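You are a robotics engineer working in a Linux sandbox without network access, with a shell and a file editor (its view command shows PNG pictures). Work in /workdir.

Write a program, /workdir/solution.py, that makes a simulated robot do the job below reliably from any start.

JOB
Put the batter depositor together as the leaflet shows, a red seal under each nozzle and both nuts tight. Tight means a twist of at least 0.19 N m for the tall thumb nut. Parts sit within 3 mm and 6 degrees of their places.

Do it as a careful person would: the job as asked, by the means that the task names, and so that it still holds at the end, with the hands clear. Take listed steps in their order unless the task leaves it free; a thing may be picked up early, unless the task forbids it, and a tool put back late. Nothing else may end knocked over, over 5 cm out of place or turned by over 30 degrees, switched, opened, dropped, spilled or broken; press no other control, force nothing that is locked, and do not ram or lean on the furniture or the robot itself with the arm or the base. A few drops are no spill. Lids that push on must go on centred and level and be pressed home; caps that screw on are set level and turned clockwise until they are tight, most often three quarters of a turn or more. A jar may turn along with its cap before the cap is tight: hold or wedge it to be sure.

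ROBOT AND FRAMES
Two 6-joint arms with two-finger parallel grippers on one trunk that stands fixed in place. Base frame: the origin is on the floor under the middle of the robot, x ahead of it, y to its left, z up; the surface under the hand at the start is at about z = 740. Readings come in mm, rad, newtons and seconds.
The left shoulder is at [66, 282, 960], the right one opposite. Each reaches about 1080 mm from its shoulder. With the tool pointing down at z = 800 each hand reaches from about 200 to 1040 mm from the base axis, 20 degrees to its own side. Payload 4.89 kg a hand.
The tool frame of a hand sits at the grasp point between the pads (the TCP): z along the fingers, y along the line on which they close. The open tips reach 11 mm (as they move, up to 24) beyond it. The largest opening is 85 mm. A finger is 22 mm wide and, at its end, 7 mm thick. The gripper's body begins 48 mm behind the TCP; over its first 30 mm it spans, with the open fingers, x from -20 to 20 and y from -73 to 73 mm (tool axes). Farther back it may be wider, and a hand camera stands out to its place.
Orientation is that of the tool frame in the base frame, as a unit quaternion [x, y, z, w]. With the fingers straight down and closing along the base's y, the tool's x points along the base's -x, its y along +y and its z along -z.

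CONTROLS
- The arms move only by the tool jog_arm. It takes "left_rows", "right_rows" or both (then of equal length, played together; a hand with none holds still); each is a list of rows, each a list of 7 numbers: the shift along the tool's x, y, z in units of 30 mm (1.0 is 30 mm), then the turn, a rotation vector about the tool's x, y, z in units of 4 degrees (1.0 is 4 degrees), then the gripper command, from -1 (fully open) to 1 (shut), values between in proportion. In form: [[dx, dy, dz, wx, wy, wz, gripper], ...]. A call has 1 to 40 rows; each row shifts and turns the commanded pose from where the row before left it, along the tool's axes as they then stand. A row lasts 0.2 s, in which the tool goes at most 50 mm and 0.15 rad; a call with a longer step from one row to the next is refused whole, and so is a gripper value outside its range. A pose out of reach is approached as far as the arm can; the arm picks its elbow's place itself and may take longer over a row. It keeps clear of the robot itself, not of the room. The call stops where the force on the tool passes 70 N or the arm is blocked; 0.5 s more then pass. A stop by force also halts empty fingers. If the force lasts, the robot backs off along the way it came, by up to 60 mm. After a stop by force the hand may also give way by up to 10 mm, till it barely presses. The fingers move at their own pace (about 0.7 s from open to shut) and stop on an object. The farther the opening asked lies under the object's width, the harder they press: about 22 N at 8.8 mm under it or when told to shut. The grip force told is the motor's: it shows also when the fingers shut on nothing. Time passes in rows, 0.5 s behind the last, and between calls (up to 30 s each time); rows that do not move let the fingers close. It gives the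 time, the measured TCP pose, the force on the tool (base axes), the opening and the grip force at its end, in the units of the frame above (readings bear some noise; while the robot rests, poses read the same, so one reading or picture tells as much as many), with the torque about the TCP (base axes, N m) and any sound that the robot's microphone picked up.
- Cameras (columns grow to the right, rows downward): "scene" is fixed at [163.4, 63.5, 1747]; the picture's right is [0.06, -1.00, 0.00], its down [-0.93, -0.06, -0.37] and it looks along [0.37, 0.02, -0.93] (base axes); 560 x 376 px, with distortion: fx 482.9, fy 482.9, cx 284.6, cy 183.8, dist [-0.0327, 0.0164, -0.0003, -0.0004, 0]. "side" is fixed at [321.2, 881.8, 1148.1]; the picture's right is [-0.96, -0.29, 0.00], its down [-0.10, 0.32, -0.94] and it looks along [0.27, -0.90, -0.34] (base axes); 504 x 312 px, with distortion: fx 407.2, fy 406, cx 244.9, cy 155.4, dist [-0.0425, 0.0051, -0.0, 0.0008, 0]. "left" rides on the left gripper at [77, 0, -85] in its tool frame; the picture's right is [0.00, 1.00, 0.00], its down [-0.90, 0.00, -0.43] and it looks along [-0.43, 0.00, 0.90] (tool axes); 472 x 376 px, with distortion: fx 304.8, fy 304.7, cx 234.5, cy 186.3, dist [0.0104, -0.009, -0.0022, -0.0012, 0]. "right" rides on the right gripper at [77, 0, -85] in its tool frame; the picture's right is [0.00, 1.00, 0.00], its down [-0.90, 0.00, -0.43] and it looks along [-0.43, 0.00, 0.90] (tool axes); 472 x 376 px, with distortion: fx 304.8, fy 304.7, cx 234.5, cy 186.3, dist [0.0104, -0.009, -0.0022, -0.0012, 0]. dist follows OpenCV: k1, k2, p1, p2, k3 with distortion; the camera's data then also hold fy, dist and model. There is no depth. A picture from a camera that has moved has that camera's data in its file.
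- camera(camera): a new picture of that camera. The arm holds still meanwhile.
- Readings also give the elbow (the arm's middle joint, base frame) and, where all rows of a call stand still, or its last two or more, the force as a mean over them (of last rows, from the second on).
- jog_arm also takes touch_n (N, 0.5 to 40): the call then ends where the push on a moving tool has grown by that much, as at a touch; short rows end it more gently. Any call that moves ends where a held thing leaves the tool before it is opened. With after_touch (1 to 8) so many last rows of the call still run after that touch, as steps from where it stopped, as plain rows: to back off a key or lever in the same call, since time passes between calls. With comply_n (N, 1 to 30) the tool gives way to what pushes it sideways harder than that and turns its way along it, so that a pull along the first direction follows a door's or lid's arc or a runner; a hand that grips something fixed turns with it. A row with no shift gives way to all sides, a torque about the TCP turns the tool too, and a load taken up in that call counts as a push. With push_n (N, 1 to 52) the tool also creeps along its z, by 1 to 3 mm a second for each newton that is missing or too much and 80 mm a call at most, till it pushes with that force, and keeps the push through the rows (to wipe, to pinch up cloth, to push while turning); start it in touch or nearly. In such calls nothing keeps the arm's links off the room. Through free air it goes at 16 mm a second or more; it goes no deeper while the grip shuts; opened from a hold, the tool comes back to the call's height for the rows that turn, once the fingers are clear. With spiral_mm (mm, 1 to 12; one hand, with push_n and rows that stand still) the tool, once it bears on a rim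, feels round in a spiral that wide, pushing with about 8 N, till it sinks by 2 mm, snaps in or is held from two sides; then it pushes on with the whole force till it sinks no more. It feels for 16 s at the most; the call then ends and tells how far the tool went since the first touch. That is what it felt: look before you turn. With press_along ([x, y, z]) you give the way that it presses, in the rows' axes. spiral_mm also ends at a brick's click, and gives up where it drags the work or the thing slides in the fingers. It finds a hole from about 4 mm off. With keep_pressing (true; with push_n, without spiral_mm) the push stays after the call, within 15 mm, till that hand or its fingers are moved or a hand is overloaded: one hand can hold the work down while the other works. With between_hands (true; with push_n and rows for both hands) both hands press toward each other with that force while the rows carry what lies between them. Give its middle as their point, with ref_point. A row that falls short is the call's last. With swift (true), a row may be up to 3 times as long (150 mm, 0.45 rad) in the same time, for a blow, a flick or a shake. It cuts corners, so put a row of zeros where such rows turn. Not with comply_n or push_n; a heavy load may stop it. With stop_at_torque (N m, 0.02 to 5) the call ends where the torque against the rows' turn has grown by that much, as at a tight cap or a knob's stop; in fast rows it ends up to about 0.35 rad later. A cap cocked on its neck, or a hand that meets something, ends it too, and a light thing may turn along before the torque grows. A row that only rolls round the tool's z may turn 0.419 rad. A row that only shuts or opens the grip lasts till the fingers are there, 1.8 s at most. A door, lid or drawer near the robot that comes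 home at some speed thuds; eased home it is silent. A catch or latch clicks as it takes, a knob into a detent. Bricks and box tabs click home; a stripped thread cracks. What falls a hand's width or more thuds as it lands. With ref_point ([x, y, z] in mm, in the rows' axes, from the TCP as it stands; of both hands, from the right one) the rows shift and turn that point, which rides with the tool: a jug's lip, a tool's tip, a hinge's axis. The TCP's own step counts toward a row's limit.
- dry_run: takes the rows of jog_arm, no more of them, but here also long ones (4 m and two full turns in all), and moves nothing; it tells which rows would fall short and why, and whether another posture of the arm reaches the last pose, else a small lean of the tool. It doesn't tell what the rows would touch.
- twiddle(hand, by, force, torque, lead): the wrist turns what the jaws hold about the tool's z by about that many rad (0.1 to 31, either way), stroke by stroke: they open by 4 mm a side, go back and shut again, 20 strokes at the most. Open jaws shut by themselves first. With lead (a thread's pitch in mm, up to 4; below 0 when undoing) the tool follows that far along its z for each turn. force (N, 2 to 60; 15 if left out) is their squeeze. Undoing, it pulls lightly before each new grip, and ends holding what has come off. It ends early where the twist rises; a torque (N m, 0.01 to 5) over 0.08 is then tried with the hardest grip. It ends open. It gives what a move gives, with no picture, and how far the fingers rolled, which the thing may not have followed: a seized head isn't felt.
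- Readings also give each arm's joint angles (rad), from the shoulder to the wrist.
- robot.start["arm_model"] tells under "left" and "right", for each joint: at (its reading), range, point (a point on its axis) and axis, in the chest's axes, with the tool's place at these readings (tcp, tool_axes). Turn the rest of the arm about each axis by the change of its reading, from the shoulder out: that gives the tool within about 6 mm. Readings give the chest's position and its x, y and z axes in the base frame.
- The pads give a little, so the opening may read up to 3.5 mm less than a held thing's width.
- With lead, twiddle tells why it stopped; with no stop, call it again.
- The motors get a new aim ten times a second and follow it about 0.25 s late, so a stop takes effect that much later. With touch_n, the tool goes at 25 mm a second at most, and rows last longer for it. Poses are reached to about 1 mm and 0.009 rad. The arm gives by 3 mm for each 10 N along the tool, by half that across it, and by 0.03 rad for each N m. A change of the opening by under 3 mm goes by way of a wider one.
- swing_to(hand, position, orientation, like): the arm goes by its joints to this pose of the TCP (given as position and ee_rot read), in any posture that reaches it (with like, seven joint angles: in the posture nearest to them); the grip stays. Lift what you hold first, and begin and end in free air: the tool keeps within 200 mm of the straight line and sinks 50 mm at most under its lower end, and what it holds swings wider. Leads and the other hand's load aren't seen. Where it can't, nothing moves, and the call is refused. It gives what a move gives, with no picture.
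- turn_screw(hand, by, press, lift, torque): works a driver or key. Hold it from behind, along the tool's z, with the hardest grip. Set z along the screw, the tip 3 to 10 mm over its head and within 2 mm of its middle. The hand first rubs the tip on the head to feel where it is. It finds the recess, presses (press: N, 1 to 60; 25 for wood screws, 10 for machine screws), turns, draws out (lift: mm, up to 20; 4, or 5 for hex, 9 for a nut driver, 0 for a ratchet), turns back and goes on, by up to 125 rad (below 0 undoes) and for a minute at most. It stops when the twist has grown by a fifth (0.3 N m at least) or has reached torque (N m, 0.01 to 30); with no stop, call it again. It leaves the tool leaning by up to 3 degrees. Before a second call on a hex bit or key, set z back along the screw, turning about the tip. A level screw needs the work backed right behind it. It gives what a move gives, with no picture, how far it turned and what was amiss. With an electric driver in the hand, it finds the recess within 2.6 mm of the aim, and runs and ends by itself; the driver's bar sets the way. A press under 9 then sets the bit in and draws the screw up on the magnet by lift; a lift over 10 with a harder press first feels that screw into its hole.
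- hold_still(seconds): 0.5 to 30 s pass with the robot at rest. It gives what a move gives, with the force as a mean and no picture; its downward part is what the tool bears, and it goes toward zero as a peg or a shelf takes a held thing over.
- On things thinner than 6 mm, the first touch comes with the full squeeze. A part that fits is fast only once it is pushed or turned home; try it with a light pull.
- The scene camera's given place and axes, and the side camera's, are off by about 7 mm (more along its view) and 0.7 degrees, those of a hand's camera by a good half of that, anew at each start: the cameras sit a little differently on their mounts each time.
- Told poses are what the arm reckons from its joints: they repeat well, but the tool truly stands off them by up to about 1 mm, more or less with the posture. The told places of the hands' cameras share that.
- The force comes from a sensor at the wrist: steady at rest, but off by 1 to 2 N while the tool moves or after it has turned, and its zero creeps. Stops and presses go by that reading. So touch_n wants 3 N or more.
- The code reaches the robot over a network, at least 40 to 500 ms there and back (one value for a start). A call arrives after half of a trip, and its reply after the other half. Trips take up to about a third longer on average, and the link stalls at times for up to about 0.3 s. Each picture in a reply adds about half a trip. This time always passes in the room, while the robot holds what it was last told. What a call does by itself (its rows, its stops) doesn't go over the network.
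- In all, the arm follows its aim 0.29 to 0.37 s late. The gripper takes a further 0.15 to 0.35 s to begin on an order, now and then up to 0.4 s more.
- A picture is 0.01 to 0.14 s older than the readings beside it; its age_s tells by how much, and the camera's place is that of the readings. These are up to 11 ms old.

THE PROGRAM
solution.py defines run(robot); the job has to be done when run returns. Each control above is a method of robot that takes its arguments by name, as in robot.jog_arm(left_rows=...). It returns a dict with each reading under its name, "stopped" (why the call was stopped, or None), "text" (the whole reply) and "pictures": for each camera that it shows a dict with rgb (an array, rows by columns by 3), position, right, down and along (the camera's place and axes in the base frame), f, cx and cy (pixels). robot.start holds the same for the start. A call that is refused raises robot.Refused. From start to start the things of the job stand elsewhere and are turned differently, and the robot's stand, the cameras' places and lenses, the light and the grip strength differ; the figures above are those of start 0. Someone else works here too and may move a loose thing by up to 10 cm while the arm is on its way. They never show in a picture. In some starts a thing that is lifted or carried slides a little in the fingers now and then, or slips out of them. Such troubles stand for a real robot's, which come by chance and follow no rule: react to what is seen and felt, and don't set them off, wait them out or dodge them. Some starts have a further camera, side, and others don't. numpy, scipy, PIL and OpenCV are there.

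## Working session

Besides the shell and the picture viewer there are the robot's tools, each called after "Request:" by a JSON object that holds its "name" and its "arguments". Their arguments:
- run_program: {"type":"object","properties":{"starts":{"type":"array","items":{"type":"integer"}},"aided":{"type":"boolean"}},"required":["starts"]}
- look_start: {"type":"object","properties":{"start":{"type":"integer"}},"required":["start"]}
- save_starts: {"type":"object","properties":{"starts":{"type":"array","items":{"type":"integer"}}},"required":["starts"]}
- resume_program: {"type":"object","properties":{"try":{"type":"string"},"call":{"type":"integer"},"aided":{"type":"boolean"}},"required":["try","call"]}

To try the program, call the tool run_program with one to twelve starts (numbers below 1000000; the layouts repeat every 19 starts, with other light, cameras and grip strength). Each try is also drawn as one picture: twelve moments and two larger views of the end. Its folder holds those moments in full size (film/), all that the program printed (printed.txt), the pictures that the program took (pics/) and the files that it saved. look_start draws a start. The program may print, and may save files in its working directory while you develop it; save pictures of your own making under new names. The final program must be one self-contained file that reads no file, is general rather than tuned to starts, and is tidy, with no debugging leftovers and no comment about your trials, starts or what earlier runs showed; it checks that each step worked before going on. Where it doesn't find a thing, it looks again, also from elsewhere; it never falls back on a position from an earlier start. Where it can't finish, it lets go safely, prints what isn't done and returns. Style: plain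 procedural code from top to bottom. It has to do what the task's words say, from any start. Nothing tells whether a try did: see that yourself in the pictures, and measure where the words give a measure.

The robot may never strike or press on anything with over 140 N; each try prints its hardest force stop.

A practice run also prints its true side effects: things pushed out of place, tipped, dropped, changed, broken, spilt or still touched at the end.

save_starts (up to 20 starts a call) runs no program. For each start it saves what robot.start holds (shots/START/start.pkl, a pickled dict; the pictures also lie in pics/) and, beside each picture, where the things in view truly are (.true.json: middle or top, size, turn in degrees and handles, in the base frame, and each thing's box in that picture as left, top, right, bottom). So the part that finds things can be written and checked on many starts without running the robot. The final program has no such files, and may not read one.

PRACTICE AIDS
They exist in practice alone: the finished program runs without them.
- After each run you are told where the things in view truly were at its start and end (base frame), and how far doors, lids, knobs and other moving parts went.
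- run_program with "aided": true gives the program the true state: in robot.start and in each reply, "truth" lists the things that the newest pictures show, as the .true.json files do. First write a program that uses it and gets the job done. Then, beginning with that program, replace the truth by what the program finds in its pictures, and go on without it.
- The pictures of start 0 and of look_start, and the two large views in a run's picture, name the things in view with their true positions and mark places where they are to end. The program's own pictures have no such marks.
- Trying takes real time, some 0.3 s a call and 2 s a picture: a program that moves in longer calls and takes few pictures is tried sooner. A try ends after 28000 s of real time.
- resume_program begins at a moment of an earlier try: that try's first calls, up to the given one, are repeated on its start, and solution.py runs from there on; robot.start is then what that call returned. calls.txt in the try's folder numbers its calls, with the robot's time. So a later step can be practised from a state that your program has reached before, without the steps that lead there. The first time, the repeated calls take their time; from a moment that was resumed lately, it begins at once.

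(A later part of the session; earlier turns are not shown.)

Request:
{"name": "run_program", "arguments": {"starts": [21,22,23,24,25,26,27,29,30,32,33,35], "aided": true}}

```text
start 21: the program ran to its end; ended at 697 s after 255 calls; force stops 0; side effects: none; picture: runs/016_start21/film.png
truly, at the start (base frame, mm): depositor body middle [780.0, 61.0, 793.0], turned -81.0 degrees; slide valve middle [789.0, -293.0, 754.0], turned -114.0 degrees; stop pin middle [749.0, 320.0, 757.0], turned 83.0 degrees; red seal middle [878.0, 328.0, 744.0], turned 106.0 degrees; steel nozzle middle [650.0, 138.0, 759.0], turned 19.0 degrees; red seal middle [638.0, 26.0, 744.0], turned 148.0 degrees; steel nozzle middle [637.0, -325.0, 759.0], turned 130.0 degrees; red seal middle [756.0, 245.0, 744.0], turned 46.0 degrees; steel nozzle middle [524.0, -127.0, 759.0], turned 61.0 degrees; red seal middle [685.0, 254.0, 744.0], turned 70.0 degrees; steel nozzle middle [638.0, -216.0, 759.0], turned 161.0 degrees; clamp plate middle [451.0, 149.0, 744.0], turned -25.0 degrees; tall thumb nut middle [623.0, -143.0, 754.0], turned 22.0 degrees; tall thumb nut middle [543.0, -227.0, 754.0], turned 19.0 degrees; pin block middle [830.0, 245.0, 751.0], turned -90.0 degrees; grinding cone middle [625.0, -510.0, 751.0], turned -90.0 degrees
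truly, at the end (base frame, mm): depositor body middle [780.0, 61.0, 793.0], turned -81.0 degrees; slide valve middle [779.0, 60.0, 804.0], turned -81.0 degrees; stop pin middle [758.0, 197.0, 801.0], turned 63.0 degrees; red seal middle [783.0, 40.0, 816.0], turned 84.0 degrees; steel nozzle middle [770.0, 122.0, 839.0], turned -4.0 degrees; red seal middle [776.0, 82.0, 816.0], turned -171.0 degrees; steel nozzle middle [637.0, -325.0, 759.0], turned 130.0 degrees; red seal middle [770.0, 123.0, 816.0], turned 54.0 degrees; steel nozzle middle [454.0, -1.0, 759.0], turned 100.0 degrees; red seal middle [789.0, -2.0, 816.0], turned 52.0 degrees; steel nozzle middle [565.0, -82.0, 751.0], turned -158.0 degrees; clamp plate middle [451.0, 149.0, 744.0], turned -25.0 degrees; tall thumb nut middle [623.0, -143.0, 754.0], turned 22.0 degrees; tall thumb nut middle [543.0, -227.0, 754.0], turned 19.0 degrees; pin block middle [830.0, 245.0, 751.0], turned -90.0 degrees; leaflet middle [979.0, 0.0, 873.0], turned -90.0 degrees
Trouble: the nozzle does not go onto its seat.
Trouble: the nozzle does not go onto its seat.
Trouble: the nozzle does not go onto its seat.
Trouble while finishing: the grip on the nozzle is lost.
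Not done: nozzle at +21 mm, nozzle at -21 mm, nozzle at -63 mm, plate at +0 mm, nut at -110 mm, nut at +110 mm, run down at +110 mm, tight at -110 mm, tight at +110 mm.

start 22: the program ran to its end; ended at 804 s after 333 calls; force stops 0; side effects: none; picture: runs/016_start22/film.png
truly, at the start (base frame, mm): depositor body middle [665.0, 0.0, 793.0], turned -90.0 degrees; slide valve middle [460.0, -284.0, 754.0], turned -39.0 degrees; stop pin middle [688.0, 208.0, 757.0], turned 161.0 degrees; red seal middle [777.0, 105.0, 744.0], turned 29.0 degrees; steel nozzle middle [486.0, -29.0, 759.0], turned -106.0 degrees; red seal middle [779.0, -1.0, 744.0], turned -160.0 degrees; steel nozzle middle [775.0, -213.0, 759.0], turned 78.0 degrees; red seal middle [833.0, 285.0, 744.0], turned 15.0 degrees; steel nozzle middle [966.0, -302.0, 759.0], turned -66.0 degrees; red seal middle [550.0, 46.0, 744.0], turned -141.0 degrees; steel nozzle middle [656.0, -222.0, 759.0], turned -120.0 degrees; clamp plate middle [469.0, 152.0, 744.0], turned -16.0 degrees; tall thumb nut middle [855.0, -275.0, 754.0], turned 34.0 degrees; tall thumb nut middle [876.0, -329.0, 754.0], turned 165.0 degrees; pin block middle [780.0, 195.0, 751.0], turned -90.0 degrees; grinding ring middle [655.0, -550.0, 755.0], turned -90.0 degrees
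truly, at the end (base frame, mm): depositor body middle [665.0, 0.0, 793.0], turned -90.0 degrees; slide valve middle [665.0, -1.0, 804.0], turned -90.0 degrees; stop pin middle [665.0, 138.0, 801.0], turned 146.0 degrees; red seal middle [665.0, -21.0, 816.0], turned -1.0 degrees; steel nozzle middle [665.0, -21.0, 839.0], turned -77.0 degrees; red seal middle [665.0, 63.0, 816.0], turned -133.0 degrees; steel nozzle middle [665.0, 63.0, 839.0], turned 106.0 degrees; red seal middle [665.0, -63.0, 816.0], turned -15.0 degrees; steel nozzle middle [665.0, -63.0, 839.0], turned -35.0 degrees; red seal middle [665.0, 21.0, 816.0], turned -170.0 degrees; steel nozzle middle [665.0, 21.0, 839.0], turned -91.0 degrees; clamp plate middle [666.0, 0.0, 830.0], turned -90.0 degrees; tall thumb nut middle [855.0, -275.0, 754.0], turned 34.0 degrees; tall thumb nut middle [876.0, -329.0, 754.0], turned 165.0 degrees; grinding cone middle [575.0, -560.0, 751.0], turned -90.0 degrees; flour drawer middle [592.0, -656.0, 760.0], turned -84.0 degrees
Trouble: the plate is not seen on its seat.
Trouble: no loose plate is in sight.
Trouble: no loose plate is in sight.
Trouble: no loose plate is in sight.
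Not done: plate at +0 mm, nut at -110 mm, nut at +110 mm, run down at +110 mm, tight at -110 mm, tight at +110 mm.

start 23: the program ran to its end; ended at 668 s after 304 calls; force stops 0; side effects: none; picture: runs/016_start23/film.png
truly, at the start (base frame, mm): depositor body middle [621.0, -33.0, 793.0], turned -94.0 degrees; slide valve middle [393.0, -171.0, 754.0], turned 33.0 degrees; stop pin middle [858.0, 183.0, 757.0], turned 48.0 degrees; red seal middle [722.0, 88.0, 744.0], turned -86.0 degrees; steel nozzle middle [461.0, -374.0, 759.0], turned -3.0 degrees; red seal middle [512.0, 166.0, 744.0], turned -2.0 degrees; steel nozzle middle [640.0, -212.0, 759.0], turned -178.0 degrees; red seal middle [706.0, 282.0, 744.0], turned -116.0 degrees; steel nozzle middle [712.0, -432.0, 759.0], turned -125.0 degrees; red seal middle [597.0, 196.0, 744.0], turned -14.0 degrees; steel nozzle middle [580.0, -233.0, 759.0], turned 72.0 degrees; clamp plate middle [374.0, 90.0, 744.0], turned -65.0 degrees; tall thumb nut middle [495.0, -314.0, 754.0], turned -13.0 degrees; tall thumb nut middle [678.0, -268.0, 754.0], turned -102.0 degrees; bronze bush middle [695.0, -585.0, 760.0], turned -90.0 degrees; pin block middle [730.0, 145.0, 751.0], turned -90.0 degrees
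truly, at the end (base frame, mm): depositor body middle [621.0, -33.0, 793.0], turned -94.0 degrees; slide valve middle [621.0, -34.0, 804.0], turned -94.0 degrees; stop pin middle [631.0, 104.0, 801.0], turned 30.0 degrees; red seal middle [625.0, 30.0, 816.0], turned -58.0 degrees; steel nozzle middle [620.0, -54.0, 839.0], turned 23.0 degrees; red seal middle [617.0, -96.0, 816.0], turned -35.0 degrees; steel nozzle middle [754.0, -187.0, 751.0], turned 70.0 degrees; red seal middle [622.0, -12.0, 816.0], turned -149.0 degrees; steel nozzle middle [622.0, -13.0, 839.0], turned -98.0 degrees; red seal middle [619.0, -54.0, 816.0], turned -48.0 degrees; steel nozzle middle [625.0, 30.0, 839.0], turned 99.0 degrees; clamp plate middle [374.0, 90.0, 744.0], turned -65.0 degrees; tall thumb nut middle [495.0, -314.0, 754.0], turned -13.0 degrees; tall thumb nut middle [678.0, -268.0, 754.0], turned -102.0 degrees; grinding cone middle [525.0, -610.0, 751.0], turned -90.0 degrees; grinding ring middle [605.0, -600.0, 755.0], turned -90.0 degrees
Trouble: the grip on the nozzle is lost.
The nozzle has slipped out of the fingers.
Trouble: the nozzle is not where it was.
Trouble: the nozzle is not where it was.
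Trouble: the nozzle is not where it was.
Not done: nozzle at -63 mm, plate at +0 mm, nut at -110 mm, nut at +110 mm, run down at +110 mm, tight at -110 mm, tight at +110 mm.

start 24: the program ran to its end; ended at 658 s after 281 calls; force stops 0; side effects: none; picture: runs/016_start24/film.png
truly, at the start (base frame, mm): depositor body middle [750.0, -26.0, 793.0], turned -92.0 degrees; slide valve middle [593.0, -229.0, 754.0], turned -172.0 degrees; stop pin middle [826.0, 274.0, 757.0], turned 75.0 degrees; red seal middle [755.0, 162.0, 744.0], turned -89.0 degrees; steel nozzle middle [993.0, -307.0, 759.0], turned -31.0 degrees; red seal middle [866.0, 341.0, 744.0], turned 40.0 degrees; steel nozzle middle [937.0, -386.0, 759.0], turned -35.0 degrees; red seal middle [787.0, 231.0, 744.0], turned 179.0 degrees; steel nozzle middle [874.0, 49.0, 759.0], turned -159.0 degrees; red seal middle [709.0, 348.0, 744.0], turned -30.0 degrees; steel nozzle middle [867.0, -47.0, 759.0], turned 165.0 degrees; clamp plate middle [530.0, 71.0, 744.0], turned -130.0 degrees; tall thumb nut middle [631.0, -300.0, 754.0], turned 157.0 degrees; tall thumb nut middle [797.0, -193.0, 754.0], turned -98.0 degrees
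truly, at the end (base frame, mm): depositor body middle [750.0, -26.0, 793.0], turned -92.0 degrees; slide valve middle [750.0, -26.0, 804.0], turned -92.0 degrees; stop pin middle [754.0, 112.0, 801.0], turned 44.0 degrees; red seal middle [752.0, 37.0, 816.0], turned -91.0 degrees; steel nozzle middle [993.0, -307.0, 759.0], turned -31.0 degrees; red seal middle [751.0, -5.0, 816.0], turned 10.0 degrees; steel nozzle middle [752.0, 37.0, 839.0], turned -6.0 degrees; red seal middle [749.0, -88.0, 816.0], turned 148.0 degrees; steel nozzle middle [914.0, 101.0, 751.0], turned 179.0 degrees; red seal middle [750.0, -47.0, 816.0], turned -45.0 degrees; steel nozzle middle [867.0, -47.0, 759.0], turned 165.0 degrees; clamp plate middle [530.0, 71.0, 744.0], turned -130.0 degrees; tall thumb nut middle [631.0, -300.0, 754.0], turned 157.0 degrees; tall thumb nut middle [857.0, -168.0, 754.0], turned -106.0 degrees; grinding cone middle [675.0, -560.0, 751.0], turned -90.0 degrees
Trouble: the grip on the nozzle is lost.
The nozzle has slipped out of the fingers.
Trouble: the nozzle is not where it was.
Trouble: the nozzle is not where it was.
Trouble: the nozzle is not where it was.
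Not done: nozzle at +21 mm, nozzle at -21 mm, nozzle at -63 mm, plate at +0 mm, nut at -110 mm, nut at +110 mm, run down at +110 mm, tight at -110 mm, tight at +110 mm.

start 25: the program ran to its end; ended at 737 s after 332 calls; force stops 0; side effects: none; picture: runs/016_start25/film.png
truly, at the start (base frame, mm): depositor body middle [715.0, 50.0, 793.0], turned -90.0 degrees; slide valve middle [614.0, -157.0, 754.0], turned 94.0 degrees; stop pin middle [564.0, 178.0, 757.0], turned 18.0 degrees; red seal middle [588.0, 225.0, 744.0], turned -1.0 degrees; steel nozzle middle [816.0, 11.0, 759.0], turned -57.0 degrees; red seal middle [670.0, 287.0, 744.0], turned 67.0 degrees; steel nozzle middle [881.0, -208.0, 759.0], turned 20.0 degrees; red seal middle [822.0, 161.0, 744.0], turned -5.0 degrees; steel nozzle middle [751.0, -226.0, 759.0], turned 0.0 degrees; red seal middle [764.0, 230.0, 744.0], turned -167.0 degrees; steel nozzle middle [832.0, -151.0, 759.0], turned -159.0 degrees; clamp plate middle [505.0, -55.0, 744.0], turned 79.0 degrees; tall thumb nut middle [731.0, -335.0, 754.0], turned -31.0 degrees; tall thumb nut middle [766.0, -143.0, 754.0], turned 144.0 degrees; pin block middle [830.0, 245.0, 751.0], turned -90.0 degrees; vanilla ganache disc middle [735.0, 642.0, 748.0], turned -90.0 degrees
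truly, at the end (base frame, mm): depositor body middle [714.0, 50.0, 793.0], turned -89.0 degrees; slide valve middle [714.0, 50.0, 804.0], turned -89.0 degrees; stop pin middle [713.0, 187.0, 801.0], turned -12.0 degrees; red seal middle [714.0, 29.0, 816.0], turned -31.0 degrees; steel nozzle middle [714.0, -13.0, 839.0], turned -102.0 degrees; red seal middle [714.0, -13.0, 816.0], turned 38.0 degrees; steel nozzle middle [714.0, 30.0, 839.0], turned 50.0 degrees; red seal middle [714.0, 72.0, 816.0], turned -38.0 degrees; steel nozzle middle [713.0, 114.0, 839.0], turned 29.0 degrees; red seal middle [713.0, 113.0, 816.0], turned 167.0 degrees; steel nozzle middle [713.0, 71.0, 839.0], turned -130.0 degrees; clamp plate middle [713.0, 51.0, 828.0], turned 90.0 degrees; tall thumb nut middle [448.0, 6.0, 754.0], turned -1.0 degrees; tall thumb nut middle [544.0, -87.0, 754.0], turned 144.0 degrees; grinding cone middle [625.0, -510.0, 751.0], turned -90.0 degrees; flour drawer middle [642.0, -606.0, 760.0], turned -84.0 degrees
Trouble: the fingers missed the seal.
Trouble: the seat of the nut is not where it was.
Trouble: the seat of the nut is not where it was.
Trouble: the seat of the nut is not where it was.
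Not done: nut at -110 mm, nut at +110 mm, run down at +110 mm, tight at -110 mm, tight at +110 mm.

start 26: the program ran to its end; ended at 642 s after 295 calls; force stops 0; side effects: none; picture: runs/016_start26/film.png
truly, at the start (base frame, mm): depositor body middle [615.0, 65.0, 793.0], turned -91.0 degrees; slide valve middle [399.0, -79.0, 754.0], turned 95.0 degrees; stop pin middle [714.0, 77.0, 757.0], turned -123.0 degrees; red seal middle [501.0, 62.0, 744.0], turned 88.0 degrees; steel nozzle middle [766.0, -297.0, 759.0], turned -110.0 degrees; red seal middle [746.0, 176.0, 744.0], turned 26.0 degrees; steel nozzle middle [742.0, -192.0, 759.0], turned 101.0 degrees; red seal middle [829.0, 326.0, 744.0], turned 70.0 degrees; steel nozzle middle [656.0, -191.0, 759.0], turned 151.0 degrees; red seal middle [725.0, 20.0, 744.0], turned -105.0 degrees; steel nozzle middle [683.0, -314.0, 759.0], turned -128.0 degrees; clamp plate middle [505.0, 274.0, 744.0], turned 93.0 degrees; tall thumb nut middle [455.0, -180.0, 754.0], turned 78.0 degrees; tall thumb nut middle [619.0, -105.0, 754.0], turned 93.0 degrees; grinding ring middle [605.0, -500.0, 755.0], turned -90.0 degrees; grinding cone middle [525.0, -510.0, 751.0], turned -90.0 degrees
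truly, at the end (base frame, mm): depositor body middle [615.0, 65.0, 793.0], turned -91.0 degrees; slide valve middle [615.0, 65.0, 804.0], turned -91.0 degrees; stop pin middle [618.0, 203.0, 801.0], turned -154.0 degrees; red seal middle [615.0, 86.0, 816.0], turned 117.0 degrees; steel nozzle middle [614.0, 2.0, 839.0], turned -80.0 degrees; red seal middle [616.0, 128.0, 816.0], turned -17.0 degrees; steel nozzle middle [616.0, 128.0, 839.0], turned 130.0 degrees; red seal middle [614.0, 2.0, 816.0], turned 42.0 degrees; steel nozzle middle [615.0, 86.0, 839.0], turned -179.0 degrees; red seal middle [615.0, 44.0, 816.0], turned -76.0 degrees; steel nozzle middle [615.0, 44.0, 839.0], turned -100.0 degrees; clamp plate middle [615.0, 64.0, 828.0], turned 89.0 degrees; tall thumb nut middle [613.0, -45.0, 852.0], turned 106.0 degrees; tall thumb nut middle [617.0, 175.0, 852.0], turned 93.0 degrees; grinding cone middle [525.0, -510.0, 751.0], turned -90.0 degrees; flour drawer middle [542.0, -606.0, 760.0], turned -84.0 degrees
Trouble: the fingers missed the nut.
The last look does not confirm the pin at +137 mm.
The depositor is put together and both nuts are tight.

start 27: the program ran to its end; ended at 600 s after 291 calls; force stops 0; side effects: none; picture: runs/016_start27/film.png
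truly, at the start (base frame, mm): depositor body middle [644.0, -98.0, 793.0], turned -91.0 degrees; slide valve middle [542.0, -304.0, 754.0], turned -92.0 degrees; stop pin middle [734.0, -153.0, 757.0], turned 58.0 degrees; red seal middle [654.0, 119.0, 744.0], turned 12.0 degrees; steel nozzle middle [465.0, -373.0, 759.0], turned -174.0 degrees; red seal middle [780.0, 217.0, 744.0], turned -69.0 degrees; steel nozzle middle [770.0, -234.0, 759.0], turned 19.0 degrees; red seal middle [861.0, 168.0, 744.0], turned -150.0 degrees; steel nozzle middle [778.0, -60.0, 759.0], turned -76.0 degrees; red seal middle [750.0, 14.0, 744.0], turned 28.0 degrees; steel nozzle middle [718.0, -498.0, 759.0], turned -154.0 degrees; clamp plate middle [457.0, 55.0, 744.0], turned 134.0 degrees; tall thumb nut middle [605.0, -419.0, 754.0], turned -45.0 degrees; tall thumb nut middle [615.0, -295.0, 754.0], turned -15.0 degrees; grinding ring middle [655.0, -650.0, 755.0], turned -90.0 degrees; bronze bush middle [745.0, -635.0, 760.0], turned -90.0 degrees
truly, at the end (base frame, mm): depositor body middle [644.0, -98.0, 793.0], turned -91.0 degrees; slide valve middle [644.0, -99.0, 804.0], turned -91.0 degrees; stop pin middle [647.0, 39.0, 801.0], turned 87.0 degrees; red seal middle [644.0, -77.0, 816.0], turned -18.0 degrees; steel nozzle middle [645.0, -36.0, 839.0], turned -145.0 degrees; red seal middle [643.0, -161.0, 816.0], turned -101.0 degrees; steel nozzle middle [644.0, -120.0, 839.0], turned 48.0 degrees; red seal middle [644.0, -119.0, 816.0], turned 178.0 degrees; steel nozzle middle [643.0, -161.0, 839.0], turned -108.0 degrees; red seal middle [645.0, -35.0, 816.0], turned -18.0 degrees; steel nozzle middle [644.0, -78.0, 839.0], turned -125.0 degrees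; clamp plate middle [644.0, -99.0, 828.0], turned 89.0 degrees; tall thumb nut middle [646.0, 12.0, 852.0], turned -16.0 degrees; tall thumb nut middle [642.0, -208.0, 852.0], turned 14.0 degrees; grinding cone middle [575.0, -660.0, 751.0], turned -90.0 degrees; vanilla ganache disc middle [685.0, 492.0, 748.0], turned -90.0 degrees
Trouble: the right camera does not see the body in one place.
The last look does not confirm the pin at +137 mm.
The depositor is put together and both nuts are tight.

start 29: the program ran to its end; ended at 551 s after 246 calls; force stops 0; side effects: none; picture: runs/016_start29/film.png
truly, at the start (base frame, mm): depositor body middle [661.0, -94.0, 793.0], turned -89.0 degrees; slide valve middle [397.0, -162.0, 754.0], turned 95.0 degrees; stop pin middle [800.0, -129.0, 757.0], turned 1.0 degrees; red seal middle [643.0, 115.0, 744.0], turned 14.0 degrees; steel nozzle middle [764.0, -322.0, 759.0], turned -13.0 degrees; red seal middle [690.0, 174.0, 744.0], turned 20.0 degrees; steel nozzle middle [746.0, -267.0, 759.0], turned 109.0 degrees; red seal middle [866.0, 165.0, 744.0], turned 77.0 degrees; steel nozzle middle [564.0, -264.0, 759.0], turned -39.0 degrees; red seal middle [786.0, -72.0, 744.0], turned 69.0 degrees; steel nozzle middle [660.0, -451.0, 759.0], turned 169.0 degrees; clamp plate middle [546.0, 213.0, 744.0], turned 96.0 degrees; tall thumb nut middle [736.0, -496.0, 754.0], turned 169.0 degrees; tall thumb nut middle [789.0, -420.0, 754.0], turned -41.0 degrees; pin block middle [780.0, 95.0, 751.0], turned -90.0 degrees; grinding ring middle [655.0, -650.0, 755.0], turned -90.0 degrees
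truly, at the end (base frame, mm): depositor body middle [661.0, -94.0, 793.0], turned -89.0 degrees; slide valve middle [661.0, -95.0, 804.0], turned -89.0 degrees; stop pin middle [659.0, 44.0, 801.0], turned 32.0 degrees; red seal middle [661.0, -115.0, 816.0], turned -14.0 degrees; steel nozzle middle [661.0, -73.0, 839.0], turned 15.0 degrees; red seal middle [662.0, -157.0, 816.0], turned -9.0 degrees; steel nozzle middle [662.0, -157.0, 839.0], turned -175.0 degrees; red seal middle [661.0, -73.0, 816.0], turned 45.0 degrees; steel nozzle middle [660.0, -32.0, 839.0], turned -8.0 degrees; steel nozzle middle [661.0, -115.0, 839.0], turned -160.0 degrees; clamp plate middle [662.0, -95.0, 828.0], turned 91.0 degrees; tall thumb nut middle [660.0, 16.0, 852.0], turned -161.0 degrees; tall thumb nut middle [663.0, -204.0, 852.0], turned -11.0 degrees; grinding cone middle [575.0, -660.0, 751.0], turned -90.0 degrees; vanilla ganache disc middle [685.0, 492.0, 748.0], turned -90.0 degrees; grinding ring middle [655.0, -650.0, 755.0], turned -90.0 degrees
The last look does not confirm the pin at +137 mm.
The depositor is put together and both nuts are tight.

start 30: the program ran to its end; ended at 730 s after 306 calls; force stops 0; side effects: none; picture: runs/016_start30/film.png
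truly, at the start (base frame, mm): depositor body middle [812.0, -54.0, 793.0], turned 105.0 degrees; slide valve middle [630.0, -329.0, 754.0], turned 92.0 degrees; stop pin middle [948.0, 180.0, 757.0], turned 41.0 degrees; red seal middle [630.0, 42.0, 744.0], turned 138.0 degrees; steel nozzle middle [819.0, -306.0, 759.0], turned 38.0 degrees; red seal middle [757.0, 245.0, 744.0], turned -155.0 degrees; steel nozzle middle [735.0, -352.0, 759.0], turned 1.0 degrees; red seal middle [713.0, 165.0, 744.0], turned 134.0 degrees; steel nozzle middle [965.0, -373.0, 759.0], turned -115.0 degrees; red seal middle [946.0, 245.0, 744.0], turned -37.0 degrees; steel nozzle middle [747.0, -260.0, 759.0], turned 162.0 degrees; clamp plate middle [552.0, 204.0, 744.0], turned -62.0 degrees; tall thumb nut middle [689.0, -237.0, 754.0], turned 45.0 degrees; tall thumb nut middle [825.0, -391.0, 754.0], turned -166.0 degrees; grinding cone middle [675.0, -610.0, 751.0], turned -90.0 degrees; grinding ring middle [755.0, -600.0, 755.0], turned -90.0 degrees
truly, at the end (base frame, mm): depositor body middle [812.0, -54.0, 793.0], turned 105.0 degrees; slide valve middle [812.0, -54.0, 804.0], turned -75.0 degrees; stop pin middle [776.0, 79.0, 801.0], turned 26.0 degrees; red seal middle [829.0, -114.0, 816.0], turned -179.0 degrees; steel nozzle middle [817.0, -75.0, 839.0], turned 83.0 degrees; red seal middle [806.0, -34.0, 816.0], turned -173.0 degrees; steel nozzle middle [807.0, -34.0, 839.0], turned 50.0 degrees; red seal middle [817.0, -74.0, 816.0], turned 179.0 degrees; steel nozzle middle [1002.0, -254.0, 754.0], turned 69.0 degrees; red seal middle [795.0, 7.0, 816.0], turned -53.0 degrees; steel nozzle middle [796.0, 7.0, 839.0], turned -151.0 degrees; clamp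 plate middle [552.0, 204.0, 744.0], turned -62.0 degrees; tall thumb nut middle [689.0, -237.0, 754.0], turned 45.0 degrees; tall thumb nut middle [825.0, -391.0, 754.0], turned -166.0 degrees; grinding cone middle [675.0, -610.0, 751.0], turned -90.0 degrees
Trouble: the grip on the nozzle is lost.
The nozzle has slipped out of the fingers.
Trouble: the nozzle is not where it was.
Trouble: the nozzle is not where it was.
Trouble: the nozzle is not where it was.
Not done: nozzle at -63 mm, plate at +0 mm, nut at -110 mm, nut at +110 mm, run down at +110 mm, tight at -110 mm, tight at +110 mm.

start 32: the program ran to its end; ended at 778 s after 354 calls; force stops 0; side effects: none; picture: runs/016_start32/film.png
truly, at the start (base frame, mm): depositor body middle [726.0, 52.0, 793.0], turned -93.0 degrees; slide valve middle [611.0, -100.0, 754.0], turned -93.0 degrees; stop pin middle [578.0, 105.0, 757.0], turned -17.0 degrees; red seal middle [526.0, 82.0, 744.0], turned 134.0 degrees; steel nozzle middle [434.0, -67.0, 759.0], turned 96.0 degrees; red seal middle [832.0, 106.0, 744.0], turned 100.0 degrees; steel nozzle middle [684.0, -190.0, 759.0], turned -139.0 degrees; red seal middle [877.0, 346.0, 744.0], turned -175.0 degrees; steel nozzle middle [904.0, -317.0, 759.0], turned -134.0 degrees; red seal middle [541.0, 292.0, 744.0], turned -174.0 degrees; steel nozzle middle [769.0, -151.0, 759.0], turned -22.0 degrees; clamp plate middle [476.0, 185.0, 744.0], turned -4.0 degrees; tall thumb nut middle [711.0, -116.0, 754.0], turned -76.0 degrees; tall thumb nut middle [880.0, -258.0, 754.0], turned -135.0 degrees; grinding ring middle [705.0, -500.0, 755.0], turned -90.0 degrees; bronze bush middle [795.0, -485.0, 760.0], turned -90.0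 degrees
truly, at the end (base frame, mm): depositor body middle [725.0, 52.0, 793.0], turned -93.0 degrees; slide valve middle [725.0, 52.0, 804.0], turned -93.0 degrees; stop pin middle [733.0, 189.0, 801.0], turned -50.0 degrees; red seal middle [727.0, 73.0, 816.0], turned 101.0 degrees; steel nozzle middle [722.0, -11.0, 839.0], turned 121.0 degrees; red seal middle [729.0, 115.0, 816.0], turned 141.0 degrees; steel nozzle middle [729.0, 115.0, 839.0], turned -112.0 degrees; red seal middle [724.0, 31.0, 816.0], turned 154.0 degrees; steel nozzle middle [727.0, 73.0, 839.0], turned -108.0 degrees; red seal middle [722.0, -11.0, 816.0], turned 153.0 degrees; steel nozzle middle [725.0, 31.0, 839.0], turned -26.0 degrees; clamp plate middle [726.0, 52.0, 828.0], turned -93.0 degrees; tall thumb nut middle [732.0, 162.0, 852.0], turned 74.0 degrees; tall thumb nut middle [719.0, -58.0, 852.0], turned -108.0 degrees; grinding cone middle [625.0, -510.0, 751.0], turned -90.0 degrees; flour drawer middle [642.0, -606.0, 760.0], turned -84.0 degrees
Trouble: the grip on the nozzle is lost.
The nozzle has slipped out of the fingers.
Trouble: the seat of the nut is not where it was.
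Trouble: the seat of the nut is not where it was.
The last look does not confirm the pin at +137 mm.
The depositor is put together and both nuts are tight.

start 33: the program ran to its end; ended at 852 s after 377 calls; force stops 0; side effects: none; picture: runs/016_start33/film.png
truly, at the start (base frame, mm): depositor body middle [708.0, 78.0, 793.0], turned -96.0 degrees; slide valve middle [491.0, -167.0, 754.0], turned 39.0 degrees; stop pin middle [814.0, 339.0, 757.0], turned 65.0 degrees; red seal middle [615.0, 336.0, 744.0], turned 112.0 degrees; steel nozzle middle [737.0, -387.0, 759.0], turned 81.0 degrees; red seal middle [711.0, 408.0, 744.0], turned 28.0 degrees; steel nozzle middle [818.0, 73.0, 759.0], turned 89.0 degrees; red seal middle [703.0, 304.0, 744.0], turned 56.0 degrees; steel nozzle middle [713.0, -184.0, 759.0], turned 52.0 degrees; red seal middle [530.0, 243.0, 744.0], turned -1.0 degrees; steel nozzle middle [871.0, -308.0, 759.0], turned -74.0 degrees; clamp plate middle [597.0, 172.0, 744.0], turned -92.0 degrees; tall thumb nut middle [775.0, -280.0, 754.0], turned 125.0 degrees; tall thumb nut middle [552.0, -21.0, 754.0], turned 141.0 degrees; pin block middle [830.0, 245.0, 751.0], turned -90.0 degrees
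truly, at the end (base frame, mm): depositor body middle [708.0, 78.0, 793.0], turned -96.0 degrees; slide valve middle [708.0, 77.0, 804.0], turned -96.0 degrees; stop pin middle [721.0, 214.0, 801.0], turned 30.0 degrees; red seal middle [710.0, 98.0, 816.0], turned 73.0 degrees; steel nozzle middle [710.0, 98.0, 839.0], turned 106.0 degrees; red seal middle [702.0, 15.0, 816.0], turned -8.0 degrees; steel nozzle middle [702.0, 15.0, 839.0], turned 52.0 degrees; red seal middle [706.0, 57.0, 816.0], turned 19.0 degrees; steel nozzle middle [714.0, 140.0, 839.0], turned 76.0 degrees; red seal middle [714.0, 141.0, 816.0], turned -57.0 degrees; steel nozzle middle [706.0, 57.0, 839.0], turned -49.0 degrees; clamp plate middle [708.0, 78.0, 828.0], turned -95.0 degrees; tall thumb nut middle [673.0, -222.0, 752.0], turned 102.0 degrees; tall thumb nut middle [697.0, -32.0, 852.0], turned 165.0 degrees; grinding cone middle [625.0, -510.0, 751.0], turned -90.0 degrees; flour drawer middle [642.0, -606.0, 760.0], turned -84.0 degrees
Trouble: the grip on the nut is lost.
The nut has slipped out of the fingers.
Trouble: no loose nut is in sight.
Trouble: no loose nut is in sight.
Trouble: no loose nut is in sight.
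Trouble: no loose nut is in sight.
Not done: nut at +110 mm, run down at +110 mm, tight at -110 mm, tight at +110 mm.

start 35: the program ran to its end; ended at 548 s after 246 calls; force stops 0; side effects: none; picture: runs/016_start35/film.png
truly, at the start (base frame, mm): depositor body middle [665.0, -150.0, 793.0], turned -90.0 degrees; slide valve middle [532.0, -351.0, 754.0], turned 92.0 degrees; stop pin middle [825.0, 69.0, 757.0], turned -45.0 degrees; red seal middle [776.0, -85.0, 744.0], turned -76.0 degrees; steel nozzle middle [550.0, -103.0, 759.0], turned -152.0 degrees; red seal middle [639.0, 144.0, 744.0], turned 145.0 degrees; steel nozzle middle [655.0, -419.0, 759.0], turned -29.0 degrees; red seal middle [467.0, -53.0, 744.0], turned -12.0 degrees; steel nozzle middle [773.0, -446.0, 759.0], turned -54.0 degrees; red seal middle [553.0, -49.0, 744.0], turned 87.0 degrees; steel nozzle middle [915.0, -494.0, 759.0], turned 33.0 degrees; clamp plate middle [443.0, 80.0, 744.0], turned 144.0 degrees; tall thumb nut middle [749.0, -340.0, 754.0], turned -108.0 degrees; tall thumb nut middle [682.0, -329.0, 754.0], turned 111.0 degrees; pin block middle [780.0, 45.0, 751.0], turned -90.0 degrees; leaflet middle [927.0, -185.0, 873.0], turned -89.0 degrees
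truly, at the end (base frame, mm): depositor body middle [665.0, -150.0, 793.0], turned -90.0 degrees; slide valve middle [665.0, -150.0, 804.0], turned -90.0 degrees; stop pin middle [665.0, -12.0, 801.0], turned -161.0 degrees; red seal middle [665.0, -86.0, 816.0], turned -106.0 degrees; steel nozzle middle [665.0, -213.0, 839.0], turned 178.0 degrees; red seal middle [665.0, -213.0, 816.0], turned 111.0 degrees; steel nozzle middle [665.0, -171.0, 839.0], turned 14.0 degrees; red seal middle [665.0, -128.0, 816.0], turned -43.0 degrees; steel nozzle middle [665.0, -86.0, 839.0], turned -24.0 degrees; red seal middle [665.0, -170.0, 816.0], turned 57.0 degrees; steel nozzle middle [665.0, -129.0, 839.0], turned 63.0 degrees; clamp plate middle [665.0, -150.0, 828.0], turned 90.0 degrees; tall thumb nut middle [665.0, -260.0, 852.0], turned -47.0 degrees; tall thumb nut middle [665.0, -40.0, 852.0], turned 110.0 degrees; grinding cone middle [575.0, -710.0, 751.0], turned -90.0 degrees; vanilla ganache disc middle [685.0, 442.0, 748.0], turned -90.0 degrees
The last look does not confirm the pin at +137 mm.
The depositor is put together and both nuts are tight.
```

```bash
cd /workdir/dev && python3 summ.py '016_start2[1-5]'
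```

```text
===== 016_start21

#68 v29 valve r e(1 -0 0 t1) m[.68 2.2]
#89 v33 pin l e(0 -0 0 t2) T-0.1 m[.79 2.1]
#109 v37 seal l e(-0 0 -1 t1) T13.7 S-1.3(1.7) m[.92 0.6]
#122 v40 seal l e(-1 -0 -1 t2) T14.5 S-1.1(1.1) m[.88 0.1]
#136 v43 seal r e(1 -0 -1 t1) T13.5 S-0.7(1.1) m[.81 0.4]
#150 v46 seal l e(-1 -0 -2 t3) SEEN(-1.2 0.7 -1.4 a-1.2) T13.1 S-0.1(1.3) m[.82 0.7]
#163 v49 nozzle l e(0 -0 -1 t1) SEEN(-1.8 0.7 -0.8 a1.8) T8.9 S0.5(3.1) m[.60 0.4]
#177 v52 nozzle r e(1 -0 10 t1) SEEN(1.0 -0.5 6.7 a1.3) T3.6 S3.3(1.9) S5.4(0.3)
#182 ! lower_onto RuntimeError('the nozzle does not go onto its seat')
#191 v56 nozzle r e(-1 1 6 t5) SEEN(1.1 0.0 3.4 a-1.3) T3.4 S3.7(2.7) S5.0(2.7)
#196 ! lower_onto RuntimeError('the nozzle does not go onto its seat') noz[.63 0.9] noz[.35 5.3] noz[.33 3.0] noz[.32 5.3]
#251 v76 nozzle r e(0 0 2 t0) SEEN(-1.6 -0.3 5.9 a-1.5) T-3.1
#254 ! lower_onto RuntimeError('the nozzle does not go onto its seat')
#255 ! set_down RuntimeError('the grip on the nozzle is lost')
===== 016_start22

#68 v29 valve r e(2 -0 0 t0) m[.70 1.6]
#89 v33 pin l e(0 -0 0 t1) T-0.6 m[.33 0.8] pin[.44 1.0]
#115 v40 seal l e(1 -0 -1 t1) T13.6 S-1.2(1.4) m[.89 0.5]
#128 v43 seal l e(0 -0 -1 t0) T13.3 S-1.3(1.1) m[.86 0.2]
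#141 v46 seal l e(0 -0 -1 t1) T13.4 S-1.1(0.5) m[.88 0.4]
#155 v49 seal r e(2 -1 -1 t2) T12.3 S-1.6(0.6) m[.83 0.4]
#168 v52 nozzle r e(3 -1 0 t0) T-0.7 m[.77 0.6]
#180 v55 nozzle r e(2 -0 0 t1) T-0.6 m[.84 0.5]
#192 v58 nozzle r e(2 -0 -0 t0) T-0.3 m[.75 0.4]
#204 v61 nozzle r p8 e(3 -1 -0 t0) T-0.8 m[.84 0.6]
#217 v64 plate l e(1 -0 0 t1) T13.4 W3.7 W1.4 m[.62 3.1] pla[.71 3.6] pla[.68 3.6]
#266 ! pick RuntimeError('no loose plate is in sight') pla[.70 4.2]
#298 ! pick RuntimeError('no loose plate is in sight') pla[.68 3.7]
#332 ! pick RuntimeError('no loose plate is in sight')
===== 016_start23

#68 v29 valve r e(-1 1 -0 t0) m[.65 1.4]
#89 v33 pin l e(-0 0 0 t0) T0.4 m[.72 2.6]
#109 v37 seal l e(1 0 -1 t1) T-0.4 m[.89 0.3]
#121 v40 seal l e(-0 -0 -1 t1) T0.0 m[.90 0.3]
#133 v43 seal l e(1 -0 -0 t1) T-0.4 m[.90 0.2]
#145 v46 seal l e(-0 1 -2 t3) SEEN(-1.0 0.1 -0.3 a-1.4) T6.4 S-1.1(1.6) m[.86 0.4]
#159 v49 nozzle r e(-0 -0 0 t0) T0.3 m[.70 0.4]
#171 v52 nozzle r e(0 -0 -0 t0) T0.4 m[.85 0.8]
#183 v55 nozzle r e(1 -0 -1 t0) T0.2 m[.85 0.5]
#194 ! sight_seat RuntimeError('the grip on the nozzle is lost')
#194 ! lower_onto RuntimeError('the grip on the nozzle is lost') noz[.65 0.4] noz[.74 0.5] noz[.74 0.2] noz[.36 6.6]
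#231 ! pick RuntimeError('the nozzle is not where it was') noz[.69 0.3] noz[.74 0.5] noz[.75 0.2] noz[.34 6.1]
#267 ! pick RuntimeError('the nozzle is not where it was') noz[.68 0.3] noz[.71 0.5] noz[.74 0.2] noz[.33 6.4]
#303 ! pick RuntimeError('the nozzle is not where it was')
===== 016_start24

#68 v29 valve r e(0 -0 0 t0) m[.67 1.2]
#89 v33 pin l e(1 -0 0 t0) T-0.3 m[.75 0.9]
#109 v37 seal l e(0 -0 -1 t0) T-0.8 m[.91 0.2]
#121 v40 seal l e(-0 0 -1 t0) SEEN(-0.7 -0.1 -0.7 a-1.5) T12.9 S-0.5(1.6) m[.88 0.7]
#134 v43 seal l e(0 0 -1 t0) T-1.0 m[.87 0.3]
#146 v46 seal l e(-0 -0 -1 t1) SEEN(-0.8 -0.2 -0.5 a-1.2) T12.5 S-0.3(1.4) m[.89 0.2]
#160 v49 nozzle r e(1 1 -0 t0) T-0.2 m[.77 0.9]
#172 ! sight_seat RuntimeError('the grip on the nozzle is lost')
#172 ! lower_onto RuntimeError('the grip on the nozzle is lost') noz[.70 0.3] noz[.32 4.9] noz[.32 5.6] noz[.32 5.5]
#208 ! pick RuntimeError('the nozzle is not where it was') noz[.75 0.2] noz[.32 5.1] noz[.31 5.8] noz[.32 4.8]
#244 ! pick RuntimeError('the nozzle is not where it was') noz[.71 0.3] noz[.32 4.7] noz[.34 5.9] noz[.30 5.2]
#280 ! pick RuntimeError('the nozzle is not where it was')
===== 016_start25

#68 v29 valve r e(-1 -0 0 t0) m[.66 2.4]
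#89 v33 pin l e(-0 0 0 t1) T0.2 m[.69 0.7]
#109 v37 seal l e(0 1 0 t0) T0.2 m[.87 0.7]
#121 v40 seal l e(0 1 -0 t1) T-0.7 m[.89 0.2]
#133 v43 seal l e(-0 0 -1 t2) SEEN(-1.0 -0.1 -0.8 a-1.9) T4.2 S0.3(1.4) m[.86 0.1]
#145 ! pick RuntimeError('the fingers missed the seal') sea[.72 0.4] sea[.71 0.4] sea[.70 0.5] sea[.23 0.6]
#187 v62 seal l e(0 0 -2 t2) SEEN(-0.9 -0.1 -0.5 a-1.4) T12.3 S2.6(1.3) S-0.3(2.8) m[.83 2.4]
#202 v65 nozzle r e(1 -0 0 t0) T0.1 m[.79 0.2]
#214 v68 nozzle r e(0 1 -1 t0) T0.1 m[.84 0.3]
#226 v71 nozzle r e(0 -0 -0 t0) T0.1 m[.85 0.2]
#238 v74 nozzle r e(0 0 -0 t0) T0.1 m[.84 0.3]
#250 v77 plate r e(-0 0 0 t0) T1.9 W0.4 m[.81 1.4]
#263 v80 nut r e(-0 0 -1 t0)
#263 ! sight_seat RuntimeError('the seat of the nut is not where it was')
#263 ! lower_onto RuntimeError('the seat of the nut is not where it was')
#272 v84 nut r e(-1 0 -0 t0) SEEN(-0.3 0.0 -1.1 a-0.3)
#272 ! sight_seat RuntimeError('the seat of the nut is not where it was')
#272 ! lower_onto RuntimeError('the seat of the nut is not where it was') nut[.07 0.8] nut[.07 2.5]
#327 v104 nut r e(-1 -0 -0 t0)
#327 ! sight_seat RuntimeError('the seat of the nut is not where it was')
#327 ! lower_onto RuntimeError('the seat of the nut is not where it was')
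```

```bash
cd /workdir/dev && python3 summ.py '016_start2[6-9]' '016_start3*' | grep -v "lower_onto Run" | cut -c1-130 | awk '/=====/||/!/||/SEEN/||/ S[0-9]/||/W/||/nut/'; grep -h solve_mount ../runs/016*/log.txt | sed 's/.*-> \[//' | cut -d' ' -f1 | tr '\n' ' '
```

```text
===== 016_start26
#148 v46 seal l e(-1 -0 -1 t3) SEEN(-1.5 0.5 0.4 a-0.8) T12.4 S-1.8(2.0) m[.87 0.5]
#212 v61 plate l e(-0 -0 0 t0) T21.5 W4.0 W-0.1 m[.68 1.2]
#226 ! pick RuntimeError('the fingers missed the nut') nut[.13 0.6] nut[.06 1.0]
#270 v80 nut r e(0 0 0 t0) T-0.4 m[.88 0.6]
#282 v83 nut r p24 e(-0 0 -0 t0) T-0.3 m[.94 0.3] val[.50 2.2] pin[.34 1.9] noz[.55 1.1] noz[.52 0.9] noz[.51 1.1] noz[.55 0.9] pl
===== 016_start27
#61 ! survey RuntimeError('the right camera does not see the body in one place')
#61 ! take_stock RuntimeError('the right camera does not see the body in one place')
#251 v81 plate l e(-0 -1 -0 t0) T1.7 W-0.1 m[.74 0.8]
#265 v84 nut r e(-1 0 -3 t0) SEEN(0.0 -0.0 -3.5 a-0.8) T6.3 S-0.3(0.8) m[.89 0.9]
#278 v87 nut r e(-1 0 -0 t0) T6.3 S-0.1(0.8) m[.92 0.9] val[.45 1.7] pin[.34 1.1] noz[.54 0.5] noz[.52 0.4] noz[.54 0.5] noz[.51 0
===== 016_start29
#119 v40 seal l e(0 -1 -1 t2) SEEN(-1.8 -0.2 0.4 a-0.9) T13.3 S-1.7(1.3) m[.86 0.2]
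#132 v43 seal l e(0 0 0 t1) T14.0 S0.2(0.5) m[.87 0.3]
#145 v46 seal l e(0 -0 -1 t2) SEEN(-1.1 -0.5 -0.3 a-1.3) T13.1 S-0.3(0.8) m[.85 0.5]
#171 v52 nozzle r e(1 -1 3 t1) SEEN(-1.4 0.2 5.8 a-2.0) T-2.8 m[.85 0.6]
#208 v61 plate l e(0 0 -0 t0) T4.1 W0.1 m[.68 0.3]
#222 v64 nut r e(1 -1 0 t0) T-0.2 m[.89 0.9]
#234 v67 nut r e(1 -1 0 t0) T0.0 m[.91 0.8] val[.50 1.6] pin[.37 1.3] noz[.51 0.3] noz[.54 0.5] noz[.54 0.5] noz[.50 0.8] pla[.64 
===== 016_start30
#68 v29 valve r e(-0 0 -1 t0) SEEN(-1.1 0.2 0.1 a0.5) m[.48 1.4]
#89 v33 pin l p8 e(1 -0 1 t0) SEEN(-1.5 -0.2 3.6 a-7.1) T16.3 S-1.6(2.0) m[.74 0.7]
#109 v37 seal r e(-1 -0 -4 t1) SEEN(-3.0 0.2 -0.7 a-0.7) T12.4 S-1.2(3.0) m[.80 0.3]
#161 v49 nozzle r e(0 -0 3 t0) SEEN(-0.2 -0.2 4.1 a-0.9) T-1.4 m[.74 0.6]
#196 ! sight_seat RuntimeError('the grip on the nozzle is lost')
#233 ! pick RuntimeError('the nozzle is not where it was') noz[.71 0.3] noz[.70 0.4] noz[.67 0.5] noz[.30 4.3]
#269 ! pick RuntimeError('the nozzle is not where it was') noz[.74 0.2] noz[.72 0.3] noz[.66 0.5] noz[.29 3.4]
#305 ! pick RuntimeError('the nozzle is not where it was')
===== 016_start32
#109 v37 seal l e(0 0 -1 t0) T14.4 S0.3(0.9) m[.86 0.2]
#122 v40 seal l e(-0 0 -1 t2) T14.0 S0.0(2.1) m[.86 0.3]
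#195 ! sight_seat RuntimeError('the grip on the nozzle is lost')
#252 v77 plate l e(-0 -0 -1 t0) T7.3 W0.4 m[.69 1.4]
#266 v80 nut r e(-0 0 0 t0) T-0.9 m[.88 0.3]
#279 v83 nut l p24 e(-1 -0 1 t0)
#279 ! sight_seat RuntimeError('the seat of the nut is not where it was')
#288 v87 nut l p24 e(-1 0 1 t0)
#288 ! sight_seat RuntimeError('the seat of the nut is not where it was')
#341 v107 nut l e(-0 -0 -0 t0) T7.4 S-0.4(0.8) m[.77 1.0] val[.47 1.0] pin[.34 1.2] noz[.54 1.3] noz[.54 0.8] noz[.55 1.2] noz[.59
===== 016_start33
#211 v61 plate l e(0 -0 2 t0) T3.4 W1.8 W1.7 m[.70 2.0]
#225 ! sight_seat RuntimeError('the grip on the nut is lost')
#269 v80 nut r e(-0 -1 -0 t0) T6.6 S-0.4(1.4) m[.86 1.1]
#275 ! pick RuntimeError('no loose nut is in sight') nut[.90 0.3] nut[.06 1.1]
#310 ! pick RuntimeError('no loose nut is in sight') nut[.90 0.5] nut[.08 1.7]
#343 ! pick RuntimeError('no loose nut is in sight') nut[.91 0.4] nut[.06 0.9]
#376 ! pick RuntimeError('no loose nut is in sight')
===== 016_start35
#182 v55 nozzle r e(1 -0 -0 t0) T4.9 S0.0(1.2) m[.82 0.5]
#221 v64 nut r e(0 -0 -0 t1) T6.8 S-0.3(1.0) m[.87 0.5]
#234 v67 nut r p16 e(-1 -0 -0 t0) T-0.5 m[.93 0.3] val[.44 1.6] pin[.32 1.1] noz[.55 0.7] noz[.54 0.6] noz[.55 0.2] noz[.58 0.8] p
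0.45 0.27 0.28 0.34 0.23 0.27 0.33 0.27 0.27 0.33 0.26 0.24 0.17 inf 0.25 0.34 0.40 0.16 0.24 0.26 0.49 0.35 0.34 0.23 0.16 
```

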